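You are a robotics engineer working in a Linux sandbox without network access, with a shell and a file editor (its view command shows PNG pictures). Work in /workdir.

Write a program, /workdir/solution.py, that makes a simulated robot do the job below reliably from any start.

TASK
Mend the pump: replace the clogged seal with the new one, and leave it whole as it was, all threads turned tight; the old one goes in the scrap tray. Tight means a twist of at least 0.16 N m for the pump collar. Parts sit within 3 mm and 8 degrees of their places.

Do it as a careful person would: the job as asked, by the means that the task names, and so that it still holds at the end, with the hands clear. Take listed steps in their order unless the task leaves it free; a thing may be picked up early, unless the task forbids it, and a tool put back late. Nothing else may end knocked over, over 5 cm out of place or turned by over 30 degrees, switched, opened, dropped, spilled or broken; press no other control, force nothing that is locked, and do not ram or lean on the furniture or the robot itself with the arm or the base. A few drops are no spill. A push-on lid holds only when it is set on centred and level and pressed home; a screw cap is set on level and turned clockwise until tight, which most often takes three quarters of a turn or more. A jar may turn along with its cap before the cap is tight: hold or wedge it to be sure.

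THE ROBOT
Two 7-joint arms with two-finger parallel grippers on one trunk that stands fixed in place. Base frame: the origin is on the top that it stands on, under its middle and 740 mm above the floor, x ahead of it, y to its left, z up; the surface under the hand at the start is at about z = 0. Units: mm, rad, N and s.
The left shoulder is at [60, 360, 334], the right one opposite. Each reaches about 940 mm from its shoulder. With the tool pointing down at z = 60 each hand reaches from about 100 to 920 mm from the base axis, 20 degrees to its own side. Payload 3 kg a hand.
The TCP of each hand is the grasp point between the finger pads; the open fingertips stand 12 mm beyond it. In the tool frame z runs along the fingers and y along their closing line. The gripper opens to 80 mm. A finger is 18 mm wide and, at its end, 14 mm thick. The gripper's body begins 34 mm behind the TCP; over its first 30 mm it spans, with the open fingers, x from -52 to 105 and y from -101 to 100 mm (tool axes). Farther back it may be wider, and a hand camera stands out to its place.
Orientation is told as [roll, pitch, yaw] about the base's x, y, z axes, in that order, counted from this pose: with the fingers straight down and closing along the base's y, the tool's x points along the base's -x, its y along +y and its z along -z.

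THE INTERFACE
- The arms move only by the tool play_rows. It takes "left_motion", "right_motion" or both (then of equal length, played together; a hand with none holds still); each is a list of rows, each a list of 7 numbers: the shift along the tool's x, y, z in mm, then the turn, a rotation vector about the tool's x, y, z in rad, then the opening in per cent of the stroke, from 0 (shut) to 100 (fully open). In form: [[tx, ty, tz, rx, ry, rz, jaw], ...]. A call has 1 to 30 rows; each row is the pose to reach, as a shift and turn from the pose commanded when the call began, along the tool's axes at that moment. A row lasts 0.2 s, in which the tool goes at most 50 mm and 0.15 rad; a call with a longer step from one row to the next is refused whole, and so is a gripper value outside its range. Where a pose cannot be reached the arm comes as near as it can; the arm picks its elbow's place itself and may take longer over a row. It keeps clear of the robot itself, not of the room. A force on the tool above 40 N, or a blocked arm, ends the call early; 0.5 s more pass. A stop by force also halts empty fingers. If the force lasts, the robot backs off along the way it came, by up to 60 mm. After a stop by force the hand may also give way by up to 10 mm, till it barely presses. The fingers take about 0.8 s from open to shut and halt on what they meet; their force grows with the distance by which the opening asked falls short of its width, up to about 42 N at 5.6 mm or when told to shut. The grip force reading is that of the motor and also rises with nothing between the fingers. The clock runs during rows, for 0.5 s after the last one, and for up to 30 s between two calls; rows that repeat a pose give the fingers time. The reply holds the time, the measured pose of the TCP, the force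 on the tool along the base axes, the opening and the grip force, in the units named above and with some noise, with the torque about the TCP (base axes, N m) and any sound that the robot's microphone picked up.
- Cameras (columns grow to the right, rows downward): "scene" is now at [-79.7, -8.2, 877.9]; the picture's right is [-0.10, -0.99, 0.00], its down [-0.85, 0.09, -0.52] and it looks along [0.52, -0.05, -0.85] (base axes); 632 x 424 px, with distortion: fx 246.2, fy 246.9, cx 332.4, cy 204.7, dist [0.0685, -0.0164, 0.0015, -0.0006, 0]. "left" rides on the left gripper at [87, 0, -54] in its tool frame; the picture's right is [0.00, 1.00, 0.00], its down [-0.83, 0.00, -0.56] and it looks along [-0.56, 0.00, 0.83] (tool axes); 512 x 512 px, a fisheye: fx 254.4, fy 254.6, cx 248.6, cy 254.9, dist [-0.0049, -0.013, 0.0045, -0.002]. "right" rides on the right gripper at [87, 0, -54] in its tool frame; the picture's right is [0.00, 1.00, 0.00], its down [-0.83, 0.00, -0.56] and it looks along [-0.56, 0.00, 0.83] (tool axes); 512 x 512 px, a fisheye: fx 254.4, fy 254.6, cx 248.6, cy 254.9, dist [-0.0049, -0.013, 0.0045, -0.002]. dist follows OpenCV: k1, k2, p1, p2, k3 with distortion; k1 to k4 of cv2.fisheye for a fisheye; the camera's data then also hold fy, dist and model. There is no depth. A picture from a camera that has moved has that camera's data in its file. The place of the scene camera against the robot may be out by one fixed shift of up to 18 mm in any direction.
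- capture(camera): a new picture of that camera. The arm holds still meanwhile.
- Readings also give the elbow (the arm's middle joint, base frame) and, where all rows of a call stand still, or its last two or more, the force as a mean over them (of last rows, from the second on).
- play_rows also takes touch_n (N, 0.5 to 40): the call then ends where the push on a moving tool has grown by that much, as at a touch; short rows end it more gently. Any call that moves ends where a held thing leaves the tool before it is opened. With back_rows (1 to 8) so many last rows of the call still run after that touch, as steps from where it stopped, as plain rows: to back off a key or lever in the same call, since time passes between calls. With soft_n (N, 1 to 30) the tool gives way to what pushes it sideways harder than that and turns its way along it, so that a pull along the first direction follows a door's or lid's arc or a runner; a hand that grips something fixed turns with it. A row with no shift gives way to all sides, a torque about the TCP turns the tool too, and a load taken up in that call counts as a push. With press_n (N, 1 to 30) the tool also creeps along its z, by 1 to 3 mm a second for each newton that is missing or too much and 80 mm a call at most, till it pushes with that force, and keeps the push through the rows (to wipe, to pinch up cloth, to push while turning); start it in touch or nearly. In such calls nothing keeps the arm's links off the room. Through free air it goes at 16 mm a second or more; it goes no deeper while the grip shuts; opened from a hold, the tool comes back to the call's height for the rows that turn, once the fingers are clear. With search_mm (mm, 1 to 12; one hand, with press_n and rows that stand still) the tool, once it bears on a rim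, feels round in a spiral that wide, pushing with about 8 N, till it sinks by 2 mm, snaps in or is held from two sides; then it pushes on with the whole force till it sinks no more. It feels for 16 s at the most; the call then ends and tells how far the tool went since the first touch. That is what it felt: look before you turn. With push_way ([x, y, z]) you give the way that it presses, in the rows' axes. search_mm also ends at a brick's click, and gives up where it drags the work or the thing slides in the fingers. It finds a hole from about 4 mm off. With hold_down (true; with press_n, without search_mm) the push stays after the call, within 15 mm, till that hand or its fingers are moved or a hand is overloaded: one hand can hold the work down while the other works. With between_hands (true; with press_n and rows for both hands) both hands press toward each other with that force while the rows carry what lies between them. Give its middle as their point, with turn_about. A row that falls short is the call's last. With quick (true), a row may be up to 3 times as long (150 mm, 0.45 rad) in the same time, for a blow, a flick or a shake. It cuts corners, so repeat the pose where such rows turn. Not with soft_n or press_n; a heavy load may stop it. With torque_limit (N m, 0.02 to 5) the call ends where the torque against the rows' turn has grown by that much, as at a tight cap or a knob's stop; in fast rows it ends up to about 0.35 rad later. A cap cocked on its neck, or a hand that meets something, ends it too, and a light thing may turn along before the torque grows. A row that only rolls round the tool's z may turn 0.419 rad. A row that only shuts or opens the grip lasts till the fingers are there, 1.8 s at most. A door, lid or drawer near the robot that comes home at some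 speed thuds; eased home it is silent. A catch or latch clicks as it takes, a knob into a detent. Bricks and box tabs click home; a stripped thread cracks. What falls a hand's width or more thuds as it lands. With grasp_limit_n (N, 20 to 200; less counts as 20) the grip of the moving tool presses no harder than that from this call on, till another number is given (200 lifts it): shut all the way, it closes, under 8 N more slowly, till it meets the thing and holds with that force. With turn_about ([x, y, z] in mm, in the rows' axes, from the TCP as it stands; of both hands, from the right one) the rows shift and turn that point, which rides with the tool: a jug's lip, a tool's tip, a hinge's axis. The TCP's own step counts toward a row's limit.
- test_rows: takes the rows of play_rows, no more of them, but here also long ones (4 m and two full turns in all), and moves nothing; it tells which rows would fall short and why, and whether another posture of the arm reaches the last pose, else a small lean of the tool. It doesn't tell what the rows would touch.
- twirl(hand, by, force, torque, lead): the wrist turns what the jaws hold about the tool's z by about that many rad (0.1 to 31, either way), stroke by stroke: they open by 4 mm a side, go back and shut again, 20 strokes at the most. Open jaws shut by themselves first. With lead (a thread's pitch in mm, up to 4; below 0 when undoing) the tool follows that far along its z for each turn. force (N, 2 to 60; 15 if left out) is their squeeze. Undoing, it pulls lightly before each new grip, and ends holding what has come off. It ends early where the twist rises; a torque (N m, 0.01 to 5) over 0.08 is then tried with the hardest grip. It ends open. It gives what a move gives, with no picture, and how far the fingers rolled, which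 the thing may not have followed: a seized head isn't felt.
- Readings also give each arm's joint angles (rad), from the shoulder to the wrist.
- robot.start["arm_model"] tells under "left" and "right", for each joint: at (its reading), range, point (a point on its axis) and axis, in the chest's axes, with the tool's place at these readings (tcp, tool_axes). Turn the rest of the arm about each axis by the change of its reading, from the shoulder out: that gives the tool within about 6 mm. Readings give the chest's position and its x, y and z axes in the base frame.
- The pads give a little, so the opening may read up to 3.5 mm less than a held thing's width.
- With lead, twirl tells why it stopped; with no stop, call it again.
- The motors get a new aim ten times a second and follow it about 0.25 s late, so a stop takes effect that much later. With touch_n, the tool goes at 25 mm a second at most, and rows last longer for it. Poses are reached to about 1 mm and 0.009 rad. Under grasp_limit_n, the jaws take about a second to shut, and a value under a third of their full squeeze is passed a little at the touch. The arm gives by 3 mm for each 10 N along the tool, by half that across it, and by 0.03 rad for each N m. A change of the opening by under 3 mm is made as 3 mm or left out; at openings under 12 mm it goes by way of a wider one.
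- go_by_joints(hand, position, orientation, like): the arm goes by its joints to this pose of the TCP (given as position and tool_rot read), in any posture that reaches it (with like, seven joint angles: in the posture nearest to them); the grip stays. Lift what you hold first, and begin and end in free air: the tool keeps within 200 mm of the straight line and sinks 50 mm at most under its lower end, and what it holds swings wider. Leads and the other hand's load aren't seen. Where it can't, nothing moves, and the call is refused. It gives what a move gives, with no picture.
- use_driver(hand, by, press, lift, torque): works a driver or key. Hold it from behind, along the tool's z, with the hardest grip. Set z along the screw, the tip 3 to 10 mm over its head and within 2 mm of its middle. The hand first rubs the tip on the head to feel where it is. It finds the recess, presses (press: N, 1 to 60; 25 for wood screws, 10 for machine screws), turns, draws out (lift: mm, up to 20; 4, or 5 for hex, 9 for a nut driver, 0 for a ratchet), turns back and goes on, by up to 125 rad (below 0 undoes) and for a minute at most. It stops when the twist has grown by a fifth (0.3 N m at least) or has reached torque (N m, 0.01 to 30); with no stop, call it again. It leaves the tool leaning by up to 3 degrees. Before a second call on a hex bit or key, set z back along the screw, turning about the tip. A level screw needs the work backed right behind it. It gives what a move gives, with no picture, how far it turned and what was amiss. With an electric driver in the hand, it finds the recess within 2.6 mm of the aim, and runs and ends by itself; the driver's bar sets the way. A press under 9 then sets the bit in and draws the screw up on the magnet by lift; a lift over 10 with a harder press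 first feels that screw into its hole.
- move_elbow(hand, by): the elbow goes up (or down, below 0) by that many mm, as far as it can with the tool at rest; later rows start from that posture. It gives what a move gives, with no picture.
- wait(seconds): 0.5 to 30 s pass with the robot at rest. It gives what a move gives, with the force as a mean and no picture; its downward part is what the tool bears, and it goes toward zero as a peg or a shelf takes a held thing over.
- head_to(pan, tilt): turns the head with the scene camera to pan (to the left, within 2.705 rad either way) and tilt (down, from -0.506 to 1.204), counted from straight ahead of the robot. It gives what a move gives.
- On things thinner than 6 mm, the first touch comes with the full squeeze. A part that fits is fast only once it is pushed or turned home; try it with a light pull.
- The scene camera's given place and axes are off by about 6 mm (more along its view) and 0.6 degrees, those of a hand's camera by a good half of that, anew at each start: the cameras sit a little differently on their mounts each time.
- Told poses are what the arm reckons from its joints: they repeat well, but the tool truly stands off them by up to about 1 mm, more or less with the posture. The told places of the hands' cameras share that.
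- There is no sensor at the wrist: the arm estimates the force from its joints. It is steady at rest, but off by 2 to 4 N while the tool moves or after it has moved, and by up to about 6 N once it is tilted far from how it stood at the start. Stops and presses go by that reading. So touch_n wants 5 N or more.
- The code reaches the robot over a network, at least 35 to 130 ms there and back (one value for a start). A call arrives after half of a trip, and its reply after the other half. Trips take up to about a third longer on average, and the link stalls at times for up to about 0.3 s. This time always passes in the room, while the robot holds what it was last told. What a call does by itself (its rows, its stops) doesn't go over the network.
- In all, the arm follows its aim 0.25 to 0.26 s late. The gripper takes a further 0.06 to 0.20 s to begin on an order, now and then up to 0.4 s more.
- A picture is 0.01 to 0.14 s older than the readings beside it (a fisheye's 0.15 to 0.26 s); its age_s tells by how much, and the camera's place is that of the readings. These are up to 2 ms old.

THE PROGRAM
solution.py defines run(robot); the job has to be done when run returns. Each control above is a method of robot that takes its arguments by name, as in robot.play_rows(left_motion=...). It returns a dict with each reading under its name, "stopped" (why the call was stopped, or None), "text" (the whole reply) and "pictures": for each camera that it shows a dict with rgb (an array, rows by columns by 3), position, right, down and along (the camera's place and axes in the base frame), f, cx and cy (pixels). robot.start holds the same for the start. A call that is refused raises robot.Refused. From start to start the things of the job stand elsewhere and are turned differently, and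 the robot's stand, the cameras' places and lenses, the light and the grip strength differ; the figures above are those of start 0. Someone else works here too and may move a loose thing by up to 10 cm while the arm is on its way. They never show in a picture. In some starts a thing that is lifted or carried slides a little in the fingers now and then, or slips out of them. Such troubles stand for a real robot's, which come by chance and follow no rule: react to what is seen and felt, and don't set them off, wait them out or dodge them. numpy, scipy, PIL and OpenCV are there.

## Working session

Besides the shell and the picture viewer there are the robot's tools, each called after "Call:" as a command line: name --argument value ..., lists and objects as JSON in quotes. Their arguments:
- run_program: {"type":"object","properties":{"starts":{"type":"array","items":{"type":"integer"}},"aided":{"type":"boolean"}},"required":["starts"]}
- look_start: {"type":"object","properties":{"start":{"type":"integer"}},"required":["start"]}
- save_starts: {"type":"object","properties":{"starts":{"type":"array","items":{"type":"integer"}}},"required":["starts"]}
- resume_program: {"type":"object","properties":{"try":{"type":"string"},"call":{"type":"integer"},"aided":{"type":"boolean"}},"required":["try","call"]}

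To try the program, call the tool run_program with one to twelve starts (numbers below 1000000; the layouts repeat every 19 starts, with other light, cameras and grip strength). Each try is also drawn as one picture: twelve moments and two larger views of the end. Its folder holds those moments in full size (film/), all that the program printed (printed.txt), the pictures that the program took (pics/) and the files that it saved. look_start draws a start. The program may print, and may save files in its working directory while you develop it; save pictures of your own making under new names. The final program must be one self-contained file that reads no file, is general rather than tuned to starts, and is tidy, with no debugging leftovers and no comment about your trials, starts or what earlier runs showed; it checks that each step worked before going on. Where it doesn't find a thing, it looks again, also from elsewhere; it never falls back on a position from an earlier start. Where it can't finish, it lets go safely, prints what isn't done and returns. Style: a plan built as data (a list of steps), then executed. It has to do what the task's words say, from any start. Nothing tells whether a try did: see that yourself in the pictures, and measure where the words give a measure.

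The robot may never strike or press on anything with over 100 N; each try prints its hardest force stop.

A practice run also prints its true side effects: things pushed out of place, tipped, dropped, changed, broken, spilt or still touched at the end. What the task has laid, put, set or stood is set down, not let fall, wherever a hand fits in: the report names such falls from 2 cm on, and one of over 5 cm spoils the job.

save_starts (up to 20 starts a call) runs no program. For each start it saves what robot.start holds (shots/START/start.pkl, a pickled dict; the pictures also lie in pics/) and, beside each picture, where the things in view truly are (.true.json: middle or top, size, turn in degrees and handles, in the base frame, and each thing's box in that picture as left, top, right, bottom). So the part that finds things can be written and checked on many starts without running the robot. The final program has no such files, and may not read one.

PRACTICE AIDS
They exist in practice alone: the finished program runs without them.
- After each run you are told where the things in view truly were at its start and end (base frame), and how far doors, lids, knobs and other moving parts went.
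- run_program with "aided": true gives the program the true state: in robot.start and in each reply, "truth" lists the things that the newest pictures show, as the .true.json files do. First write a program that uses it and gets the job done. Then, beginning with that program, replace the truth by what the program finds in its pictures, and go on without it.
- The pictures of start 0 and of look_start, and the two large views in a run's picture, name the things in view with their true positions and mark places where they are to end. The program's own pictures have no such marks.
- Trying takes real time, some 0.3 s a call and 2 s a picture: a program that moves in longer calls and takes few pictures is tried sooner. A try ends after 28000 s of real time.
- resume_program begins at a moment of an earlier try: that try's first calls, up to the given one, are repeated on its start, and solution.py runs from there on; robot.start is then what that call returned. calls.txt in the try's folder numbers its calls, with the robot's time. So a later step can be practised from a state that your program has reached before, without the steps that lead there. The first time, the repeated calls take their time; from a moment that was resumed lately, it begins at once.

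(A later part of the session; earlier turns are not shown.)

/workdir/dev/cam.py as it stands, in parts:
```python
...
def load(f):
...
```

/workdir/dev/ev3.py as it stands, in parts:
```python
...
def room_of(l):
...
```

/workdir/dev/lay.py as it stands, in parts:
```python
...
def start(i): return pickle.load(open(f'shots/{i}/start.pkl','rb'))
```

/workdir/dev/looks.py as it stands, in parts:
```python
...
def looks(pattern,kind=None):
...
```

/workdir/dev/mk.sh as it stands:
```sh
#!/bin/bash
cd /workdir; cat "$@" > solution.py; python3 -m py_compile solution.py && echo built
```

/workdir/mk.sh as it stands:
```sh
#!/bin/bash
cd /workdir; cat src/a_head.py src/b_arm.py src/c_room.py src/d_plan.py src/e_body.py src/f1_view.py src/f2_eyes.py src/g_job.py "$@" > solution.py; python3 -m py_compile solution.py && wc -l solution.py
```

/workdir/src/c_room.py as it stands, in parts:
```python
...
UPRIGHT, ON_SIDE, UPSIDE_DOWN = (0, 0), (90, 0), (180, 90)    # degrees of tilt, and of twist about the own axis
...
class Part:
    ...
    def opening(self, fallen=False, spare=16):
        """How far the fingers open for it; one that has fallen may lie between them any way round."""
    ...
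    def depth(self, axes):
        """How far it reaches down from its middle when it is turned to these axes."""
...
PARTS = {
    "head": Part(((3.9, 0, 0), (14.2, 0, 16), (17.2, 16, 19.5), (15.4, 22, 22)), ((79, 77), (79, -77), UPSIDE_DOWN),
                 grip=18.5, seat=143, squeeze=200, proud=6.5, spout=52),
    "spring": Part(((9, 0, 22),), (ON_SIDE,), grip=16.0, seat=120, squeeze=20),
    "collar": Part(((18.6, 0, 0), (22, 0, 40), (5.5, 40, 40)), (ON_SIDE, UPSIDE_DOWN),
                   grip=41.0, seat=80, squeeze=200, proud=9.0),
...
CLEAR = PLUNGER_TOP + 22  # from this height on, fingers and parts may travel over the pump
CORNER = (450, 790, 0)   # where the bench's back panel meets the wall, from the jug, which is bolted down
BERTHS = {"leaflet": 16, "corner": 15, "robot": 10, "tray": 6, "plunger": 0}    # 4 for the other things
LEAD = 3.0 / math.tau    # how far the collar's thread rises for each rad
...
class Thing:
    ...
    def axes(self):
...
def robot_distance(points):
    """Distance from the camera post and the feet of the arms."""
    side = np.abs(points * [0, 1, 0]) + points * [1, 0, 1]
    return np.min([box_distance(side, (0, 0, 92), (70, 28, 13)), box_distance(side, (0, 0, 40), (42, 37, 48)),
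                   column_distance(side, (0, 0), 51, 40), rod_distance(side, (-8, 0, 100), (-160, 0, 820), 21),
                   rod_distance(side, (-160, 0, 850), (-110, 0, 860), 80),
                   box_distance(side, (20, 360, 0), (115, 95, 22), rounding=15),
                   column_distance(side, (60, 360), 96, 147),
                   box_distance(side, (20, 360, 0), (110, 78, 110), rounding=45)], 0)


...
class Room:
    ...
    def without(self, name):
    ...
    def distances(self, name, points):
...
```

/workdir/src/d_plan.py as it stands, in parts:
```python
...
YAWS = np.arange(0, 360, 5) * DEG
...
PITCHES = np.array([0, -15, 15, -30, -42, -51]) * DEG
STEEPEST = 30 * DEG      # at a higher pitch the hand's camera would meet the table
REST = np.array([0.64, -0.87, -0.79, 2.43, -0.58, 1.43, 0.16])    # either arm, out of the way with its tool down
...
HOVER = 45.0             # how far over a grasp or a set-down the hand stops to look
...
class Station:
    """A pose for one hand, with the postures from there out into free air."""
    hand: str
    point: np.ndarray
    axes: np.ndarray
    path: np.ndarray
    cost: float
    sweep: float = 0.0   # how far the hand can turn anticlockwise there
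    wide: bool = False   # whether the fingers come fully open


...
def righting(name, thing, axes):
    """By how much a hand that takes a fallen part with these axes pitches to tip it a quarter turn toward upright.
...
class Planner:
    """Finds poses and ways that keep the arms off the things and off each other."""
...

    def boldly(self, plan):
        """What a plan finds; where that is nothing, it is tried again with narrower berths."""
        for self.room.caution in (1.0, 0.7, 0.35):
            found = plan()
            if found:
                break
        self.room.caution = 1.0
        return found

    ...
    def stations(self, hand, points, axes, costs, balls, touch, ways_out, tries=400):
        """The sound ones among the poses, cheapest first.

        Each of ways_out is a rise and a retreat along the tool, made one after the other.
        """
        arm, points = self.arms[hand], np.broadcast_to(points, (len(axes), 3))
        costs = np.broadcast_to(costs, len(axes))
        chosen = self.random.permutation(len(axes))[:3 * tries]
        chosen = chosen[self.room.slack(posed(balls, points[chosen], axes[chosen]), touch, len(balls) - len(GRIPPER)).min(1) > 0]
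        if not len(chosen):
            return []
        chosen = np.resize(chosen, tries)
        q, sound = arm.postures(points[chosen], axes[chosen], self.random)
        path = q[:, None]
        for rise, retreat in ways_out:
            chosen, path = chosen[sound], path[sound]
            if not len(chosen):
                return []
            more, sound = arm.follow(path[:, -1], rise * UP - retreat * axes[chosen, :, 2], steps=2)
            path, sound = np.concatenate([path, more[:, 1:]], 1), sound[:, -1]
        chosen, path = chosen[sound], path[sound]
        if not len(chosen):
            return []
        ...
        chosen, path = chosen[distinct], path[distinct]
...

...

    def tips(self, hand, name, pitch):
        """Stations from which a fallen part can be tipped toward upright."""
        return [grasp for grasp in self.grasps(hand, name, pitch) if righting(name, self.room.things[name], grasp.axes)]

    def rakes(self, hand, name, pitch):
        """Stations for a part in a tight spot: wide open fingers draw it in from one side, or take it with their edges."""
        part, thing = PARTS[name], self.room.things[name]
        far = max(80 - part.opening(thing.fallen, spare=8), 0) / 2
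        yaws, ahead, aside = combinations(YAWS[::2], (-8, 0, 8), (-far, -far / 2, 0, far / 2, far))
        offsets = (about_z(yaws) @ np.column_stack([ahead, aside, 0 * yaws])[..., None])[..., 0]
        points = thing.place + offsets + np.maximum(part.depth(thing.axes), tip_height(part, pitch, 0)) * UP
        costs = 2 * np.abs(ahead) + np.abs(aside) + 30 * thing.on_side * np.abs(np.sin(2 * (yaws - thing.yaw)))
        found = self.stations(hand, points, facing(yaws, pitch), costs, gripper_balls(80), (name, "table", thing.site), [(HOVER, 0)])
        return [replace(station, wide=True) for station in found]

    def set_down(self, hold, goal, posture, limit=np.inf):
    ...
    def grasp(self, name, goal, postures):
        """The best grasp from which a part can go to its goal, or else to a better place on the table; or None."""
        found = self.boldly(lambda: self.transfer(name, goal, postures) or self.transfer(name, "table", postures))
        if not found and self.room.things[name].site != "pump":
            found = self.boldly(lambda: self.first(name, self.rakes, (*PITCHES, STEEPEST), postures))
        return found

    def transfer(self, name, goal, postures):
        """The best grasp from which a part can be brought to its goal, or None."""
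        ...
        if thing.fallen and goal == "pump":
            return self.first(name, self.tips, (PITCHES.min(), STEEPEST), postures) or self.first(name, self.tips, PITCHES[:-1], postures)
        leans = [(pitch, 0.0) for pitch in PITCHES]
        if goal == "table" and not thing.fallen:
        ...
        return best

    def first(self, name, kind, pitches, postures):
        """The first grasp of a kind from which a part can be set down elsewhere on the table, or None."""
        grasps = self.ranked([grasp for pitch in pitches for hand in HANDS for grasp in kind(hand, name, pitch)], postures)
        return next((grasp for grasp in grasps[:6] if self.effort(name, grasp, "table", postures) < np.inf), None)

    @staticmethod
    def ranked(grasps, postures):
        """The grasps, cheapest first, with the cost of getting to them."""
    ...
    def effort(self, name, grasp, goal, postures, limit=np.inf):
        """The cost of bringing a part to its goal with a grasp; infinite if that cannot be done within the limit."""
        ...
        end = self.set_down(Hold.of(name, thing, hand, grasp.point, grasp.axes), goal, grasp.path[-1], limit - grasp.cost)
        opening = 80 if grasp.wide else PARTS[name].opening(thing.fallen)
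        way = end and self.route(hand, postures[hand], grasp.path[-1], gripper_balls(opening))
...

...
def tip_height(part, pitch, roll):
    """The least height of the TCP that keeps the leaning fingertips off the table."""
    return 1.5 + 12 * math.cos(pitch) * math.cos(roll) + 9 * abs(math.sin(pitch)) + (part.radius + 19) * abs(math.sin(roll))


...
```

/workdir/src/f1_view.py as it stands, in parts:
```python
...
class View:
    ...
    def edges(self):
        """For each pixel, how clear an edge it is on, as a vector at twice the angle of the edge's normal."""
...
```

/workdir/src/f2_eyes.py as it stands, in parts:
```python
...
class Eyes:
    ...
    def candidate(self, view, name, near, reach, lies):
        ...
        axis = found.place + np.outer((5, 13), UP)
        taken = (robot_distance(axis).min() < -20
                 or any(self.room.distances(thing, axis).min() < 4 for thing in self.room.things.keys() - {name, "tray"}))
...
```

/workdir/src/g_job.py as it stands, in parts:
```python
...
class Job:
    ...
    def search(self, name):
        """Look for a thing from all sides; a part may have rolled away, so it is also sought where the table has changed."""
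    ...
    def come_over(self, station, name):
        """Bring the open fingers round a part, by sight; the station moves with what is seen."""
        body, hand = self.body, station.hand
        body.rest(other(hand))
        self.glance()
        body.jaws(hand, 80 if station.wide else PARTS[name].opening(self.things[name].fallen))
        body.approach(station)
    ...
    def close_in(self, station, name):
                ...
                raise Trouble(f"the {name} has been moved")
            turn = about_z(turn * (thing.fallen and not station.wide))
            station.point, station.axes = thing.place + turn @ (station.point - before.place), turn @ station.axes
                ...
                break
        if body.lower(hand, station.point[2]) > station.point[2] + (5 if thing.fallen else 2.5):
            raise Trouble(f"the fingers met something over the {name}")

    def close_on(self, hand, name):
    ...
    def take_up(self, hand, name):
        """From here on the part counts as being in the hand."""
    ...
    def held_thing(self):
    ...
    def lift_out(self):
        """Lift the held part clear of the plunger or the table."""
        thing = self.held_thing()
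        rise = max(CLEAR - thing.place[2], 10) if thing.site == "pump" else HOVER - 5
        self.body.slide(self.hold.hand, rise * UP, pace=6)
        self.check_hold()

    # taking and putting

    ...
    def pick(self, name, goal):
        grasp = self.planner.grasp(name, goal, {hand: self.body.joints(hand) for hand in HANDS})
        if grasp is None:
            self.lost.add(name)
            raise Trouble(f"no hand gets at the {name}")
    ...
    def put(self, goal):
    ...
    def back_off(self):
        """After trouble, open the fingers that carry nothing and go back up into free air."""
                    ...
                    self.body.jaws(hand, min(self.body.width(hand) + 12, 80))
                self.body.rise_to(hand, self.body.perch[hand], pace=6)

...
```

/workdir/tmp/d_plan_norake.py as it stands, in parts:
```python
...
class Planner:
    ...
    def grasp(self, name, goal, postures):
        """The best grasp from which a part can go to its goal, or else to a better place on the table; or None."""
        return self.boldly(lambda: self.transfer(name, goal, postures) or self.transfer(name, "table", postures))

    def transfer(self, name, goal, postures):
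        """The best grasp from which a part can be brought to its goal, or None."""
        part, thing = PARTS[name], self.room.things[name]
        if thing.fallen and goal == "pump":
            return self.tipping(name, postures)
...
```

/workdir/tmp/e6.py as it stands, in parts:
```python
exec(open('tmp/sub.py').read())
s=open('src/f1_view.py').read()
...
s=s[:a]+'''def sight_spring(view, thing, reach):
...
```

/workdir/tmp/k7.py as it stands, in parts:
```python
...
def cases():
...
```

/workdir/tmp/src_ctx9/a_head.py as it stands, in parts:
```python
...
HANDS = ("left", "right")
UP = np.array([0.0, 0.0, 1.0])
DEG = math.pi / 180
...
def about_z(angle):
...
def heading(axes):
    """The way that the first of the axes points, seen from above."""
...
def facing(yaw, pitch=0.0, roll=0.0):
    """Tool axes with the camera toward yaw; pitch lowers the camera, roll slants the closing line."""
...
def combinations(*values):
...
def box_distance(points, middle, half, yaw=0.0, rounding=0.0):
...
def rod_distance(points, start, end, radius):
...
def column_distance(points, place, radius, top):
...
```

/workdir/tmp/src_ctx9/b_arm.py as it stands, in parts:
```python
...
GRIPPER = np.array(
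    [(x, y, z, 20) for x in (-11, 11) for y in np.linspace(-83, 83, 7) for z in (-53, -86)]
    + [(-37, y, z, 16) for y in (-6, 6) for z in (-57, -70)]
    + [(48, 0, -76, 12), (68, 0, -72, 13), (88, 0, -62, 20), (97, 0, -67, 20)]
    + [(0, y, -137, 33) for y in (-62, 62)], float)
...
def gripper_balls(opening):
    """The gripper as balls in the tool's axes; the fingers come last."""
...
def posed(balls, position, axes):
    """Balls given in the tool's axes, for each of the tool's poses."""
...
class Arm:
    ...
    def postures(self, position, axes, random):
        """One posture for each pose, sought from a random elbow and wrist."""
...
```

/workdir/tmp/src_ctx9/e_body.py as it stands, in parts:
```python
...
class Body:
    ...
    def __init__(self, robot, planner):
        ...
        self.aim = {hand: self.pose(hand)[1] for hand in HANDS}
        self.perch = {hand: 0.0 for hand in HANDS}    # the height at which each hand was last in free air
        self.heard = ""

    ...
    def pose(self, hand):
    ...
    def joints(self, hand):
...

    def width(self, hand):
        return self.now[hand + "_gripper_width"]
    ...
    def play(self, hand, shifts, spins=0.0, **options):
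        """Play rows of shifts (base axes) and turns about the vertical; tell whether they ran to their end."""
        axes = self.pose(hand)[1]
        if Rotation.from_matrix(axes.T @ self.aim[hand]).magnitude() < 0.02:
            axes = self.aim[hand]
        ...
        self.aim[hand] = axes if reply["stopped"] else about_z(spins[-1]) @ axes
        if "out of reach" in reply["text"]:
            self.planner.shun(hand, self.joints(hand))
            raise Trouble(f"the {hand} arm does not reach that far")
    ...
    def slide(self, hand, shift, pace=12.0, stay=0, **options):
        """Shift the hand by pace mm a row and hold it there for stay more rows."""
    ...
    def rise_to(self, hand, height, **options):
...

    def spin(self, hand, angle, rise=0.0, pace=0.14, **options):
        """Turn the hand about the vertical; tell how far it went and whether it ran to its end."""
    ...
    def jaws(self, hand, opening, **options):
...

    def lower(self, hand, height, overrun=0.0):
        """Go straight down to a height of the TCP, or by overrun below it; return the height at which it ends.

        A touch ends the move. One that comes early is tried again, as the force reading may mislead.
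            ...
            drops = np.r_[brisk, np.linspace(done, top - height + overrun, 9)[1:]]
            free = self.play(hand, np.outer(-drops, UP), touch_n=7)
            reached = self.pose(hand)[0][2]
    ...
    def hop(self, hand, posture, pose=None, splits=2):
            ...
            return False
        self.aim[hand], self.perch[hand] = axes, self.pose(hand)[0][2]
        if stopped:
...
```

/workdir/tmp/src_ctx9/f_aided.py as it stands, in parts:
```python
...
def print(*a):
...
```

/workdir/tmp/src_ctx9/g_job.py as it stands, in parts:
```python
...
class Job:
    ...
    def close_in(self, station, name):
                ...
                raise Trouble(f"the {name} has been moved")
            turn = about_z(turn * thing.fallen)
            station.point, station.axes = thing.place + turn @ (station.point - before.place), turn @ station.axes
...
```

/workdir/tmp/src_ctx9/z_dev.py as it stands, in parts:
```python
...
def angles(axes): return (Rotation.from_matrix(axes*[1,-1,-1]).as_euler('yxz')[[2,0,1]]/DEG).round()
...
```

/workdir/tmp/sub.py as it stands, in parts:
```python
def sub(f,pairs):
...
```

```bash
cd /workdir && cp -r src tmp/src_ctx10 && cat > tmp/e1.py <<'EOF'
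exec(open('tmp/sub.py').read())
sub('src/c_room.py',[
('''BERTHS = {"leaflet": 16, "corner": 15, "robot": 10, "tray": 6, "plunger": 0}''','''BERTHS = {"leaflet": 16, "corner": 15, "robot": 14, "tray": 6, "plunger": 0}'''),
('''    return np.min([box_distance(side, (0, 0, 92), (70, 28, 13)), box_distance(side, (0, 0, 40), (42, 37, 48)),
                   column_distance(side, (0, 0), 51, 40), rod_distance(side, (-8, 0, 100), (-160, 0, 820), 21),
                   rod_distance(side, (-160, 0, 850), (-110, 0, 860), 80),
                   box_distance(side, (20, 360, 0), (115, 95, 22), rounding=15),
                   column_distance(side, (60, 360), 96, 147),
                   box_distance(side, (20, 360, 0), (110, 78, 110), rounding=45)], 0)''',
'''    return np.min([box_distance(side, (0, 0, 92), (66, 24, 9)), box_distance(side, (0, 0, 40), (38, 33, 44)),
                   column_distance(side, (0, 0), 49, 37), rod_distance(side, (-8, 0, 100), (-160, 0, 820), 17),
                   rod_distance(side, (-160, 0, 850), (-110, 0, 860), 76),
                   box_distance(side, (20, 360, 0), (111, 91, 18), rounding=11),
                   column_distance(side, (60, 360), 92, 143),
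                   box_distance(side, (20, 360, 0), (106, 74, 106), rounding=41)], 0)'''),
])
sub('src/f2_eyes.py',[('robot_distance(axis).min() < -20','robot_distance(axis).min() < -16')])
sub('src/d_plan.py',[
('''    wide: bool = False   # whether the fingers come fully open
''','''    rake: bool = False   # whether the fingers come wide open and along themselves, rather than from above

    @property
    def way_out(self):
        """How the hand moves for each mm that it rises from here."""
        return self.axes[:, 2] / self.axes[2, 2] if self.rake else UP
'''),
('''    def boldly(self, plan):
        """What a plan finds; where that is nothing, it is tried again with narrower berths."""
        for self.room.caution in (1.0, 0.7, 0.35):''','''    def boldly(self, plan, cautions=(1.0, 0.7, 0.4)):
        """What a plan finds; where that is nothing, it is tried again with narrower berths."""
        for self.room.caution in cautions:'''),
('''        costs = np.broadcast_to(costs, len(axes))
        chosen = self.random.permutation(len(axes))[:3 * tries]
        chosen = chosen[self.room.slack(posed(balls, points[chosen], axes[chosen]), touch, len(balls) - len(GRIPPER)).min(1) > 0]
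''','''        costs, chosen = np.broadcast_to(costs, len(axes)), []
        for some in np.array_split(self.random.permutation(len(axes)), math.ceil(len(axes) / (3 * tries))):
            if len(chosen) < tries / 4:
                slack = self.room.slack(posed(balls, points[some], axes[some]), touch, len(balls) - len(GRIPPER))
                chosen.extend(some[slack.min(1) > 0])
'''),
('''    def tips(self, hand, name, pitch):
        """Stations from which a fallen part can be tipped toward upright."""
        return [grasp for grasp in self.grasps(hand, name, pitch) if righting(name, self.room.things[name], grasp.axes)]

    def rakes(self, hand, name, pitch):
        """Stations for a part in a tight spot: wide open fingers draw it in from one side, or take it with their edges."""
        part, thing = PARTS[name], self.room.things[name]
        far = max(80 - part.opening(thing.fallen, spare=8), 0) / 2
        yaws, ahead, aside = combinations(YAWS[::2], (-8, 0, 8), (-far, -far / 2, 0, far / 2, far))
        offsets = (about_z(yaws) @ np.column_stack([ahead, aside, 0 * yaws])[..., None])[..., 0]
        points = thing.place + offsets + np.maximum(part.depth(thing.axes), tip_height(part, pitch, 0)) * UP
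        costs = 2 * np.abs(ahead) + np.abs(aside) + 30 * thing.on_side * np.abs(np.sin(2 * (yaws - thing.yaw)))
        found = self.stations(hand, points, facing(yaws, pitch), costs, gripper_balls(80), (name, "table", thing.site), [(HOVER, 0)])
        return [replace(station, wide=True) for station in found]
''','''    def tips(self, name, pitches):
        """Stations from which a fallen part can be tipped toward upright."""
        grasps = [grasp for pitch in pitches for hand in HANDS for grasp in self.grasps(hand, name, pitch)]
        return [grasp for grasp in grasps if righting(name, self.room.things[name], grasp.axes)]

    def rakes(self, name):
        """Stations for a part in a tight spot: wide open fingers draw it in from one side, or take it with their edges."""
        part, thing = PARTS[name], self.room.things[name]
        far = max(80 - part.opening(thing.fallen, spare=8), 0) / 2
        bounds = np.transpose([(0, math.tau), (PITCHES.min(), STEEPEST), (-8, 8), (-far, far), (0, 4)])
        yaw, pitch, ahead, aside, above = self.random.uniform(*bounds, (30000, 5)).T
        height = above + np.maximum(part.depth(thing.axes), tip_height(part, pitch, 0))
        points = thing.place + np.einsum("nij,jn->ni", about_z(yaw), [ahead, aside, height])
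        costs = np.abs(ahead) + np.abs(aside) / 4 + 20 * thing.on_side * np.abs(np.sin(2 * (yaw - thing.yaw)))
        return [replace(station, rake=True) for hand in HANDS for station in self.stations(
            hand, points, facing(yaw, pitch), costs, gripper_balls(80), (name, "table", thing.site), [(0, HOVER)])]
'''),
('''        found = self.boldly(lambda: self.transfer(name, goal, postures) or self.transfer(name, "table", postures))
        if not found and self.room.things[name].site != "pump":
            found = self.boldly(lambda: self.first(name, self.rakes, (*PITCHES, STEEPEST), postures))
        return found
''','''        return self.boldly(lambda: self.transfer(name, goal, postures) or self.transfer(name, "table", postures))

    def rake(self, name, postures):
        """A grasp that gets a part out of a tight spot, or None."""
        return self.boldly(lambda: self.first(name, self.rakes(name), postures), (0.7, 0.4, 0.2, 0.0))
'''),
('''            return self.first(name, self.tips, (PITCHES.min(), STEEPEST), postures) or self.first(name, self.tips, PITCHES[:-1], postures)
''','''            return (self.first(name, self.tips(name, (PITCHES.min(), STEEPEST)), postures)
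                    or self.first(name, self.tips(name, PITCHES[:-1]), postures))
'''),
('''    def first(self, name, kind, pitches, postures):
        """The first grasp of a kind from which a part can be set down elsewhere on the table, or None."""
        grasps = self.ranked([grasp for pitch in pitches for hand in HANDS for grasp in kind(hand, name, pitch)], postures)
        return next((grasp for grasp in grasps[:6] if self.effort(name, grasp, "table", postures) < np.inf), None)
''','''    def first(self, name, grasps, postures):
        """The cheapest of the grasps from which a part can be set down elsewhere on the table, or None."""
        cheapest = self.ranked(grasps, postures)[:6]
        return next((grasp for grasp in cheapest if self.effort(name, grasp, "table", postures) < np.inf), None)
'''),
('80 if grasp.wide else','80 if grasp.rake else'),
('''    return 1.5 + 12 * math.cos(pitch) * math.cos(roll) + 9 * abs(math.sin(pitch)) + (part.radius + 19) * abs(math.sin(roll))''',
'''    return 1.5 + 12 * np.cos(pitch) * np.cos(roll) + 9 * np.abs(np.sin(pitch)) + (part.radius + 19) * np.abs(np.sin(roll))'''),
])
sub('src/e_body.py',[
('''        self.perch = {hand: 0.0 for hand in HANDS}    # the height at which each hand was last in free air
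''','''        self.perch = {hand: self.pose(hand)[0] for hand in HANDS}    # where each hand was last in free air
'''),
('''        axes = self.pose(hand)[1]
        if Rotation''','''        start, axes = self.pose(hand)
        if Rotation'''),
('''        if "out of reach" in reply["text"]:
''','''        if "out of reach" in reply["text"] and (spins.any() or math.dist(self.pose(hand)[0], start + shifts[-1]) > 5):
'''),
('''    def spin(self''','''    def withdraw(self, hand):
        """Go back up to where the hand was last in free air."""
        shift = self.perch[hand] - self.pose(hand)[0]
        if shift[2] > 1:
            self.slide(hand, shift, pace=6)

    def spin(self'''),
('''    def lower(self, hand, height, overrun=0.0):
        """Go straight down to a height of the TCP, or by overrun below it; return the height at which it ends.
''','''    def lower(self, hand, height, overrun=0.0, way_out=UP):
        """Go down in a straight line to a height of the TCP, or by overrun below it; return the height at which it ends.
'''),
('np.outer(-drops, UP), touch_n=7','np.outer(-drops, way_out), touch_n=7'),
('self.aim[hand], self.perch[hand] = axes, self.pose(hand)[0][2]','self.aim[hand], self.perch[hand] = axes, self.pose(hand)[0]'),
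])
sub('src/g_job.py',[
('80 if station.wide else','80 if station.rake else'),
('''        body, hand = self.body, station.hand
        for _ in range(3):
            before = replace(self.things[name])
''','''        body, hand = self.body, station.hand
        for _ in range(0 if station.rake else 3):    # a tight spot may be hidden from here
            before = replace(self.things[name])
'''),
('turn = about_z(turn * (thing.fallen and not station.wide))','turn = about_z(turn * thing.fallen)'),
('''        if body.lower(hand, station.point[2]) > station.point[2] + (5 if thing.fallen else 2.5):
''','''        short = body.lower(hand, station.point[2], way_out=station.way_out) - station.point[2]
        if short > (5 if self.things[name].fallen or station.rake else 2.5):
'''),
('''        thing = self.held_thing()
        rise = max(CLEAR - thing.place[2], 10) if thing.site == "pump" else HOVER - 5
        self.body.slide(self.hold.hand, rise * UP, pace=6)
''','''        thing = self.held_thing()
        if thing.site == "pump":
            self.body.slide(self.hold.hand, max(CLEAR - thing.place[2], 10) * UP, pace=6)
        else:
            self.body.withdraw(self.hold.hand)
'''),
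('''        grasp = self.planner.grasp(name, goal, {hand: self.body.joints(hand) for hand in HANDS})
        if grasp is None:
''','''        grasp = self.planner.grasp(name, goal, self.body.postures())
        if grasp is None and self.things[name].site != "pump":
            self.search(name)
            grasp = self.planner.rake(name, self.body.postures())
        if grasp is None:
'''),
('self.body.rise_to(hand, self.body.perch[hand], pace=6)','self.body.withdraw(hand)'),
])
sub('src/e_body.py',[('''    def width(self, hand):''','''    def postures(self):
        return {hand: self.joints(hand) for hand in HANDS}

    def width(self, hand):''')])
EOF
python3 tmp/e1.py && ./mk.sh src/z_dev.py && cat dev/core.py | head -20; grep -n "lift_out\|perch" src/*.py
```

```text
2047 solution.py
import sys; sys.path.insert(0,'/workdir/dev')
for _f in ('a_head','b_arm','c_room','d_plan','e_body','f1_view'): exec(open('/workdir/src/%s.py'%_f).read())
from looks import looks
from cam import load
import glob,json,pickle
NAMES={'head':'pump head','spring':'pump spring','collar':'pump collar','old seal':'clogged seal','new seal':'new seal'}
def pose_of(now,h): return np.array(now[h+'_position'],float),Rotation.from_euler('xyz',now[h+'_tool_rot']).as_matrix()*[-1,1,-1]
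def zoom(view,centre,half,scale,pts=None,gamma=0.6,col=(0,0,255)):
    u,v=centre; im=cv2.getRectSubPix(view.rgb,(2*half[0],2*half[1]),(float(u),float(v)))
    im=np.clip(255*(im/np.percentile(im,99.5))**gamma,0,255).astype(np.uint8)[:,:,::-1]
    im=cv2.resize(im,None,fx=scale,fy=scale,interpolation=cv2.INTER_CUBIC)
    if pts is not None:
        for p in (pts.reshape(-1,2)-[u,v]+half)*scale-0.5-0*scale:
            if np.abs(p).max()<5000: cv2.circle(im,(int(round(p[0])),int(round(p[1]))),1,col,-1)
    return im
src/e_body.py:11:        self.perch = {hand: self.pose(hand)[0] for hand in HANDS}    # where each hand was last in free air
src/e_body.py:65:        shift = self.perch[hand] - self.pose(hand)[0]
src/e_body.py:109:        self.aim[hand], self.perch[hand] = axes, self.pose(hand)[0]
src/g_job.py:178:    def lift_out(self):
src/g_job.py:212:        self.lift_out()
src/g_job.py:278:        self.lift_out()
src/g_job.py:370:                    self.lift_out()
src/z_drop2.py:8:    if job.held_thing().place[2]<CLEAR-2: job.lift_out()
```

```bash
cd /workdir && export OMP_NUM_THREADS=1 && cat > tmp/k11.py <<'EOF'
import sys
exec(open('/workdir/dev/ev3.py').read())
S=pickle.load(open('shots/0/start.pkl','rb'))
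old=Planner.boldly
def boldly(self,plan,*a):
    def p():
        r=plan(); self.used=self.room.caution; return r
    return old(self,p,*a)
Planner.boldly=boldly
def show(tag,room,name):
    P=Planner(S,room); t0=time.time(); th=room.things[name]; post={h:REST for h in HANDS}
    g=P.grasp(name,'pump' if name!='old seal' else 'tray',post); t1=time.time(); g=g or P.rake(name,post)
    print(tag,name,th.lie,th.place.round(),'NONE' if not g else '%s %s %s off %s caution %.2f'%('RAKE' if g.rake else '',g.hand,(Rotation.from_matrix(g.axes*[1,-1,-1]).as_euler('yxz')[[2,0,1]]/DEG).round(),((g.point-th.place)@about_z(heading(g.axes))).round(),P.used),'%.0fs+%.0fs'%(t1-t0,time.time()-t1),flush=True)
    return g
if __name__=='__main__' and len(sys.argv)==1:
  for run,name,th in (('039_start384','new seal',None),('039_start386','new seal',None),('039_start383','old seal',Thing(np.array([106.,66,0]),0,UPSIDE_DOWN)),('038_start370','spring',Thing(np.array([380.,-80,0]),0.1,ON_SIDE))):
    room=room_of(json.load(open('runs/%s/looks.json'%run))[-2])
    if th: room.things[name]=th
    print({k:v.place.round() for k,v in room.things.items()})
    show(run,room,name)
EOF
python3 tmp/k11.py
```

```text
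{'corner': array([520., 940.,   0.]), 'leaflet': array([279., 241.,   0.]), 'new seal': array([65., 28.,  0.]), 'jug': array([ 70., 149.,   0.]), 'tray': array([  99., -169.,    0.]), 'plunger': array([ 70., 149.,   0.]), 'head': array([ 269., -135.,    0.]), 'spring': array([315., -59.,   0.]), 'collar': array([ 391., -120.,    0.]), 'old seal': array([  98., -169.,    4.])}
039_start384 new seal (0, 0) [65. 28.  0.] NONE 1s+9s
{'corner': array([571., 990.,   0.]), 'jug': array([120., 200.,   0.]), 'new seal': array([ 57., -46.,   0.]), 'tray': array([ 148., -121.,    0.]), 'leaflet': array([319., 179.,   0.]), 'plunger': array([120., 200.,   0.]), 'head': array([ 300., -195.,    0.]), 'spring': array([ 405., -149.,    0.]), 'collar': array([ 435., -255.,    0.]), 'old seal': array([ 147., -121.,    4.])}
039_start386 new seal (0, 0) [ 57. -46.   0.] RAKE left [149. -33.   0.] off [-6. 22. 19.] caution 0.70 1s+3s
{'corner': array([620., 940.,   0.]), 'leaflet': array([356.,  86.,   0.]), 'new seal': array([163., -56.,   0.]), 'tray': array([ 166., -139.,    0.]), 'jug': array([168., 149.,   0.]), 'plunger': array([168., 149.,   0.]), 'head': array([ 338., -133.,    0.]), 'spring': array([ 405., -241.,    0.]), 'collar': array([ 437., -342.,    0.]), 'old seal': array([106.,  66.,   0.])}
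039_start383 old seal (180, 90) [106.  66.   0.] RAKE left [-106.   16.    0.] off [-5. 15. 19.] caution 0.20 0s+8s
{'corner': array([570., 890.,   0.]), 'jug': array([120.,  98.,   0.]), 'leaflet': array([383., 140.,   0.]), 'tray': array([199., -56.,   0.]), 'plunger': array([120.,  98.,   0.]), 'head': array([ 361., -194.,    0.]), 'spring': array([380., -80.,   0.]), 'old seal': array([198., -56.,   4.]), 'new seal': array([120.,  98., 101.]), 'collar': array([120.,  98.,  80.])}
038_start370 spring (90, 0) [380. -80.   0.] RAKE right [142. -33.   0.] off [ 0. 21. 18.] caution 0.70 0s+3s
```

```bash
cd /workdir && export OMP_NUM_THREADS=1 && python3 tmp/k9.py 2>&1 | head -14
```

```text
039_start384 Thing(place=array([64.72, 28.38,  0.  ]), yaw=0.0, lie=(0, 0))
  yaw 162 pitch -54 ahead -8 aside 22 z 20: 3.0 (robot) up 3.0 back -9.6 arms [3. 3.]
  yaw 163 pitch -41 ahead -4 aside 23 z 18: -2.5 (jug) up -3.1 back 23.9 arms [-2.5 -2.5]
  yaw 161 pitch -37 ahead -4 aside 24 z 20: -3.1 (robot) up -3.7 back 16.9 arms [-3.1 -3.1]
  yaw 163 pitch -37 ahead -3 aside 23 z 21: -4.0 (robot) up -3.0 back 16.9 arms [-4. -4.]
  yaw 248 pitch -20 ahead 1 aside 20 z 21: -5.1 (robot) up -5.1 back 10.3 arms [-5.1 -5.1]
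039_start386 Thing(place=array([ 57.05, -45.64,   0.  ]), yaw=-1.6894981145052726e-07, lie=(0, 0))
  yaw 164 pitch -29 ahead -10 aside 17 z 20: 8.5 (robot) up 6.2 back 27.3 arms [8.5 8.5]
  yaw 155 pitch -30 ahead -8 aside 20 z 19: 8.5 (tray) up 8.0 back 30.0 arms [8.5 8.5]
  yaw 121 pitch -40 ahead -8 aside 20 z 20: 7.7 (robot) up 20.4 back 19.8 arms [7.7 7.7]
  yaw 108 pitch -45 ahead -5 aside 13 z 22: 6.8 (tray) up 23.6 back 17.8 arms [6.8 nan]
  yaw 176 pitch -39 ahead -8 aside -5 z 21: 6.7 (tray) up 2.6 back 22.0 arms [6.7 6.7]
  yaw 285 pitch 29 ahead 7 aside -14 z 17: 5.2 (robot) up 20.1 back 20.1 arms [5.2 5.2]
  yaw 333 pitch 20 ahead 9 aside -18 z 21: 4.0 (robot) up 7.1 back 20.1 arms [4. 4.]
```

```bash
cd /workdir && cut -c1-200 runs/039_start384/log.txt | tail -32; ls runs/039_start384 runs/039_start384/pics | tail -30
```

```text
 398 fit the new seal: no hand gets at the new seal
 410    changes [72.3 30.7  0. ] [115.1   7.    0. ] [-17.7 146.4   0. ] true [65. 27.  0.] 0
 412    glance leaflet 0.56 new seal -0.07 tray 0.91
 412   station right [ 66.1  26.3 120. ] [45.  0.  0.]
 419    REFUSED go_by_joints right [ 66.  26. 120.] it found no way there; nothing moved
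 420    REFUSED go_by_joints right [ 66.  26. 120.] it found no way there; nothing moved
 422    REFUSED go_by_joints right [ 66.  26. 120.] it found no way there; nothing moved
 422    REFUSED go_by_joints right [ 66.  26. 120.] it found no way there; nothing moved
 423    REFUSED go_by_joints right [ 66.  26. 120.] it found no way there; nothing moved
 423    REFUSED go_by_joints right [ 69.  29. 126.] it found no way there; nothing moved
 423    REFUSED go_by_joints right [ 66.  26. 120.] it found no way there; nothing moved
 423    REFUSED go_by_joints right [ 69.  29. 126.] it found no way there; nothing moved
 423    REFUSED go_by_joints right [ 71.  31. 130.] it found no way there; nothing moved
 423 fit the new seal: there is no free way for the right arm
 435    changes [72.6 30.7  0. ] [115.1   7.    0. ] [-18.3 146.8   0. ] true [65. 27.  0.] 0
 436    glance leaflet 0.55 new seal -0.06 tray 0.91
 436   station right [136.1  26.3 120. ] [-135.    0.    0.]
 444    see #31 right new seal False [66.1 26.3  0. ] shift [0. 0. 0.] err [ 1.1 -0.7  0. ]  [0.0, 0.0, 0.0, 0.0] 
 444   station right [ 72.6  30.7 120. ] [-135.  -30.    0.]
 450    see #32 right new seal False [72.6 30.7  0. ] shift [0. 0. 0.] err [7.6 3.7 0. ]  [0.0, 0.0, 0.0, 0.0] 
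 450   station right [115.1   7.  120. ] [-0.  0.  0.]
 459    see #33 right new seal True [66.1 27.8  0. ] shift [-49.   20.8   0. ] err [1.1 0.8 0. ]  [0.0, 0.76, 0.76, 0.0] 
 459   station right [136.1  27.8 120. ] [60.  0.  0.]
 465    see #34 right new seal True [64.7 28.4  0. ] shift [-1.4  0.5  0. ] err [-0.3  1.4  0. ]  [0.81] 
 465 fit the new seal: no hand gets at the new seal
 479    changes [72.4 30.8  0. ] [114.8   6.9   0. ] [-18.2 146.6   0. ] true [65. 27.  0.] 0
 480    glance leaflet 0.56 new seal -0.05 tray 0.91
 480   station right [134.7  28.4 120. ] [75.  0.  0.]
 491    see #37 right new seal True [64.4 28.5  0. ] shift [-0.3  0.1  0. ] err [-0.6  1.5  0. ]  [0.77] 
 491 fit the new seal: no hand gets at the new seal
 494    glance leaflet 0.48 new seal 0.12 tray 0.17
 506 Not done: fit the new seal; set the collar on; turn the collar tight; put the spring back; press the head on; check the spout; take the hands clear
269_scene.json
269_scene.png
271_scene.json
271_scene.png
279_right.json
279_right.png
287_scene.json
287_scene.png
289_scene.json
289_scene.png
313_scene.json
313_scene.png
315_scene.json
315_scene.png
322_right.json
322_right.png
326_right.json
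326_right.png
332_right.json
332_right.png
335_right.json
335_right.png
342_scene.json
342_scene.png
344_scene.json
344_scene.png
351_right.json
351_right.png
353_scene.json
353_scene.png
```

View /workdir/runs/039_start384/pics/351_right.png

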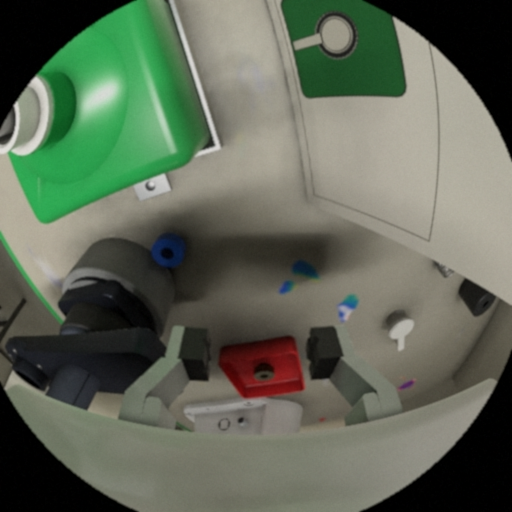

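```bash
cd /workdir && ls runs/039_start384 runs/039_start384/film; ls runs/039_start384/*.png
```

```text
runs/039_start384:
calls.txt
film
film.png
log.txt
looks.json
pics
printed.txt
solution.py

runs/039_start384/film:
00_0s.png
01_26s.png
02_74s.png
03_112s.png
04_151s.png
05_189s.png
06_292s.png
07_357s.png
08_409s.png
09_434s.png
10_479s.png
11_506s.png
runs/039_start384/film.png
```

```bash
cd /workdir && export OMP_NUM_THREADS=1 && cat > tmp/m1.py <<'EOF'
import json,glob,numpy as np
for d in sorted(glob.glob('runs/03[3-9]*')+glob.glob('runs/02[5-9]*')):
    try: L=json.load(open(d+'/looks.json'))
    except Exception: continue
    last={}
    for l in L:
        for t in l['truth']:
            n=t['name']; c=np.array(t.get('centre') or t['top'])
            if n in last and n in('new seal','scrap tray','pump leaflet','pump head','pump spring','pump collar'):
                p,held=last[n]
                if c[2]<30 and p[2]<30 and 8<np.linalg.norm((c-p)[:2])<130 and not held: print(d[5:],n,p.round(),c.round(),'%.0f'%np.linalg.norm(c-p))
            last[n]=(c,False)
        if l['hold']:
            for n in last:
                if l['hold'][0].split()[-1] in n: last[n]=(last[n][0],True)
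EOF
python3 tmp/m1.py | grep -v "03[345]_" | head -70
```

```text
025_start112 pump spring [ 195. -105.   11.] [ 282. -151.   11.] 98
026_start210 pump collar [179. 210.  20.] [216. 256.  20.] 59
027_start213 pump head [ 303. -167.   11.] [ 250. -102.   11.] 84
027_start214 pump head [282. 317.  11.] [349. 347.  11.] 73
028_start229 new seal [ 207. -168.    8.] [ 151. -172.    8.] 56
028_start233 pump spring [ 374. -195.   11.] [ 384. -216.    9.] 23
029_start304 pump spring [ 305. -237.    9.] [ 361. -259.    9.] 60
037_start359 pump collar [ 420. -300.   20.] [ 406. -359.   20.] 61
037_start363 pump head [237. 268.  11.] [322. 284.  11.] 86
037_start364 pump spring [180.   0.  11.] [117.   9.  11.] 64
038_start373 new seal [  63. -135.    8.] [  19. -193.    8.] 73
038_start375 pump collar [240. 150.  20.] [253.  98.  20.] 54
039_start370 new seal [ 5. 99.  8.] [ 25. 178.   8.] 81
039_start381 new seal [ 207. -168.    8.] [ 180. -125.    8.] 51
039_start384 new seal [119.  24.   8.] [65. 27.  8.] 54
039_start386 new seal [140. -11.   8.] [ 57. -46.   8.] 90
039_start388 pump head [265. 192.  11.] [301. 172.  11.] 41
```

```bash
cd /workdir && export OMP_NUM_THREADS=1 && cat > tmp/k12.py <<'EOF'
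import sys
exec(open('/workdir/tmp/k11.py').read())
rng=np.random.default_rng(int(sys.argv[1])); runs=sorted(glob.glob('runs/037*'))+sorted(glob.glob('runs/038*'))+sorted(glob.glob('runs/039*'))
by={}
for d in runs: by.setdefault(int(d.split('start')[1])%19,d)
n=0; cases=[]
for k in range(int(sys.argv[2])):
    lay=rng.integers(19); L=json.load(open(by[lay]+'/looks.json'))
    first=[l for l in L if 'plunger' in l['things']][1]['things']['new seal']
    ls=[l for l in L if 'new seal' in l['things'] and l['things']['new seal'][2]<2 and 'old seal' in l['things'] and l['things']['old seal'][2]==4 and not l['hold']]
    if not ls: continue
    room=room_of(ls[0]); r=room.without('new seal')
    while True:
        a=rng.uniform(0,6.28); p=np.array(first[:3])+rng.uniform(40,100)*np.array([math.cos(a),math.sin(a),0])
        d={t:r.distances(t,p+10*UP) for t in [*r.things,'robot']}
        if min(d.values())>17 and r.distances('leaflet',p)>25: break
    n+=1
    if min(d.values())>75: continue
    room.things['new seal']=Thing(p); g=show('L%d near %s %.0f'%(lay,min(d,key=d.get),min(d.values())),room,'new seal')
    if not g: cases.append((lay,room))
print(n,len(cases)); pickle.dump([(l,{k:(v.place,v.yaw,v.lie) for k,v in r.things.items()}) for l,r in cases],open('tmp/none%s.pkl'%sys.argv[1],'wb'))
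EOF
(timeout 560 python3 tmp/k12.py 1 90 > tmp/k12a.txt &  timeout 560 python3 tmp/k12.py 2 90 > tmp/k12b.txt; wait); cat tmp/k12a.txt tmp/k12b.txt | grep -E "NONE|RAKE|^[0-9]"; cat tmp/k12?.txt | wc -l
```

```text
L4 near robot 33 new seal (0, 0) [82.  8.  0.] RAKE left [153. -39.   0.] off [-0. -4. 20.] caution 0.20 1s+7s
L6 near robot 30 new seal (0, 0) [79. -1.  0.] RAKE right [-145.  -45.    0.] off [-3.  8. 20.] caution 0.40 1s+5s
L16 near jug 30 new seal (0, 0) [85. 63.  0.] RAKE right [12.  3.  0.] off [ 3. -8. 17.] caution 0.20 1s+7s
L6 near robot 24 new seal (0, 0) [ 65. -34.   0.] RAKE right [177. -41.   0.] off [-1.  8. 18.] caution 0.40 1s+5s
90 0
L16 near jug 30 new seal (0, 0) [93. 57.  0.] RAKE right [11.  1.  0.] off [-0.  2. 15.] caution 0.00 1s+9s
L16 near robot 43 new seal (0, 0) [66. 65.  0.] RAKE right [-168.  -26.    0.] off [ 3.  9. 18.] caution 0.20 1s+7s
L9 near robot 18 new seal (0, 0) [-60.  30.   0.] RAKE left [-26. -50.   0.] off [ 1. 20. 19.] caution 0.70 1s+9s
L16 near robot 29 new seal (0, 0) [68. 39.  0.] RAKE right [10. 25.  0.] off [ 3. 11. 19.] caution 0.20 1s+7s
L18 near jug 34 new seal (0, 0) [99. 58.  0.] RAKE right [-104.    6.    0.] off [-1. 17. 15.] caution 0.20 1s+7s
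L16 near jug 51 new seal (0, 0) [99. 34.  0.] RAKE left [146. -51.   0.] off [-7. 14. 20.] caution 0.70 1s+3s
L18 near jug 44 new seal (0, 0) [79. 53.  0.] RAKE right [78. 23.  0.] off [ 1. 10. 19.] caution 0.20 1s+7s
L6 near robot 32 new seal (0, 0) [80. -9.  0.] RAKE left [149. -47.   0.] off [-2. -5. 19.] caution 0.40 1s+5s
L4 near robot 27 new seal (0, 0) [67. 36.  0.] NONE 1s+8s
L16 near robot 27 new seal (0, 0) [66. 36.  0.] RAKE right [-118.  -34.    0.] off [ -0. -15.  20.] caution 0.00 1s+9s
90 1
169
```

Call:
run_program --starts '[386]' --aided true

```text
start 386: the program ran to its end; ended at 715 s after 463 calls; force stops 0; side effects: none; picture: runs/041_start386/film.png
truly, at the start (base frame, mm): new seal middle [140.0, -11.0, 8.0], turned 129.0 degrees; pump collar middle [120.0, 200.0, 100.0], turned -90.0 degrees; pump head middle [102.0, 200.0, 154.0], turned -90.0 degrees; scrap tray top [150.0, -120.0, 4.0], turned -90.0 degrees
truly, at the end (base frame, mm): new seal middle [119.0, 200.0, 109.0], turned 133.0 degrees; pump collar middle [120.0, 200.0, 100.0], turned -60.0 degrees; pump head middle [102.0, 200.0, 154.0], turned -90.0 degrees; clogged seal middle [153.0, -122.0, 12.0], turned 94.0 degrees; scrap tray top [150.0, -120.0, 4.0], turned -90.0 degrees
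 715 The pump is mended.
```

```bash
cd /workdir; cut -c1-200 runs/041_start386/log.txt | grep -v "glance.*[0-9]$" | awk '($1>=290 && $1<=500)'
```

```text
 290    spin 1.25 of 1.25 True [119.4 199.7 129.5] [-0.18, 0.03, 0.01] [-2.4, 1.2, 1.9] z 88.4
 298    spin 1.25 of 1.25 True [119.7 199.7 130.3] [-0.18, -0.01, 0.07] [0.0, 1.4, 2.9] z 89.0
 304 unscrew the collar: done
 305   station right [ 450.2 -119.8   41. ] [-131.    0.    0.]
 322    lower right to 41.0: -0.2 [0.2, -1.1, 2.9]
 326    see #17 right collar True [ 449.9 -120.3    0. ] shift [ 0.  -0.2  0. ] err [-0.1 -0.3  0. ]  [0.75] 
 326 set the collar aside: done
 332   station right [119.7 199.6 121. ] [ 77. -15.   0.]
 344    see #19 right old seal True [119.2 199.4   0. ] shift [-0.5 -0.2  0. ] err [0.2 0.4 0. ] yaw -120.0 [0.54] 
 350    lower right to 121.0: +0.5 [0.1, -0.8, 2.7]
 352    width 24.6
 356   station right [ 153.1 -115.8   24.4] [-100.  -15.    0.]
 365    see #21 right tray True [ 153.6 -121.1    0. ] shift [ 0.5 -4.9  0. ] err [ 3.6 -1.1  0. ]  [0.68] held err [-0.2  0.4 -0.2]
 370    lower right to 24.4: -0.2 [-0.5, -0.8, 3.7]
 372 put the clogged seal in the scrap tray: done
 376   station right [144.2  -8.3  20. ] [-35.   0.   0.]
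 382    see #23 right new seal True [140.3 -11.    0. ] shift [-3.9 -2.7  0. ] err [ 0.3 -0.   0. ]  [0.9] 
 384    see #24 right new seal True [140.4 -10.8   0. ] shift [0.1 0.2 0. ] err [0.4 0.2 0. ]  [0.83] 
 389    lower right to 20.0: +0.0 [0.6, 0.5, 4.2]
 391    width 25.0
 394   station right [119.2 199.4 121. ] [-30.   0.   0.]
 401    see #26 right jug True [119.4 200.    0. ] shift [0.2 0.6 0. ] err [0.4 1.  0. ] yaw -120.0 [0.61] held err [ 0.8 -0.5  0.3]
 407    lower right to 121.0: +0.1 [-1.0, -0.2, 3.1]
 411    see #27 right new seal True [119.7 200.5   0. ] shift [0.3 0.5 0. ] err [0.7 1.5 0. ] yaw -120.0 [0.66] 
 411 fit the new seal: done
 415   station right [ 449.9 -120.3   41. ] [-165.    0.    0.]
 425    see #29 right collar True [ 449.9 -120.1    0. ] shift [0.  0.2 0. ] err [-0.1 -0.1  0. ]  [0.81] 
 430    lower right to 41.0: +0.4 [-0.9, -0.3, 1.8]
 432    width 42.9
 435   station right [119.6 199.8 121.5] [-90.  -0.   0.]
 448    see #31 right jug True [119.7 199.5   0. ] shift [ 0.1 -1.   0. ] err [0.7 0.5 0. ] yaw -120.0 [0.65] held err [ 0.8  0.1 -0.2]
 453    lower right to 130.5: +0.1 [-0.2, -3.6, 2.2]
 457    see #32 right collar True [119.7 199.2   0. ] shift [-0.  -0.4  0. ] err [-0.3  0.2  0. ] yaw -120.0 [0.47] 
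 457 set the collar on: done
 460   station right [119.7 199.2 130. ] [-90.   0.   0.]
 463    see #34 right collar True [119.6 198.6   0. ] shift [-0.1 -0.6  0. ] err [-0.4 -0.4  0. ] yaw -120.0 [0.52] 
 469    lower right to 130.0: -0.4 [-2.7, 0.4, 1.8]
 478    spin -1.25 of -1.25 True [119.8 199.6 128.1] [-0.2, 0.14, 0.07] [-0.3, 3.2, 1.3] z 89.0
 485    spin -1.26 of -1.25 True [119.6 199.2 126.3] [0.07, 0.09, 0.07] [0.0, -1.0, 2.5] z 88.4
 491    spin -1.25 of -1.25 True [119.6 199.4 125.8] [-0.12, 0.03, -0.04] [-1.2, 0.4, 1.6] z 87.8
 498    spin -1.25 of -1.25 True [119.8 199.2 125. ] [-0.01, -0.07, 0.02] [-0.7, 3.0, 1.4] z 87.2
```

```bash
cd /workdir && cat > src/z_t3.py <<'EOF'

RNG=np.random.default_rng(int(time.time()*1000)%100000)
def dry(job):
    b=job.body; real=job.things['new seal']; n=0
    job.things['old seal2']=None; del job.things['old seal2']
    for k in range(200):
        a=RNG.uniform(-1.6,1.6); p=RNG.uniform(66,110)*np.array([math.cos(a),math.sin(a),0])
        r=job.room
        if min(r.distances(t,p+10*UP) for t in [*r.things,'robot'] if t!='spring')<17: continue
        keep=job.things['spring']; job.things['spring']=Thing(p)
        try:
            if job.planner.grasp('spring','table',b.postures()): continue
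            g=job.planner.rake('spring',b.postures()); n+=1
            if not g: print('DRY none',p); continue
            try:
                job.come_over(g,'spring'); miss=b.pose(g.hand)[0]-g.point
                b.jaws(g.hand,20); b.withdraw(g.hand); print('DRY ok',p,g.hand,angles(g.axes),'miss',miss,'slack %.1f'%min(robot_distance(posed(gripper_balls(80),g.point[None],g.axes[None])[0][:,:3])-gripper_balls(80)[:,3]))
            except Trouble as t: print('DRY fail',p,g.hand,angles(g.axes),t); job.back_off()
        finally: job.things['spring']=keep
        if n>=7: break
def forced(job,name):
    for k in range(3):
        job.search(name); gs=job.planner.rakes(name)
        for g in gs: g.cost=RNG.uniform(0,60)
        g=job.planner.first(name,gs,job.body.postures()); th=job.things[name]
        off=(g.point-th.place)@about_z(heading(g.axes))
        job.come_over(g,name); job.close_on(g.hand,name); job.take_up(g.hand,name); job.lift_out(); w=job.body.width(g.hand)
        job.put('table'); print('RAKED',name,th.lie,angles(g.axes),off,'width %.1f'%w,job.things[name].lie,job.things[name].place)
PLAN=PLAN[:2]+[('dry',dry),('forced',forced,'new seal')]+PLAN[2:5]+[('forced',forced,'spring'),('forced',forced,'head')]
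EOF
./mk.sh src/z_dev.py src/z_t3.py
```

```text
2076 solution.py
```

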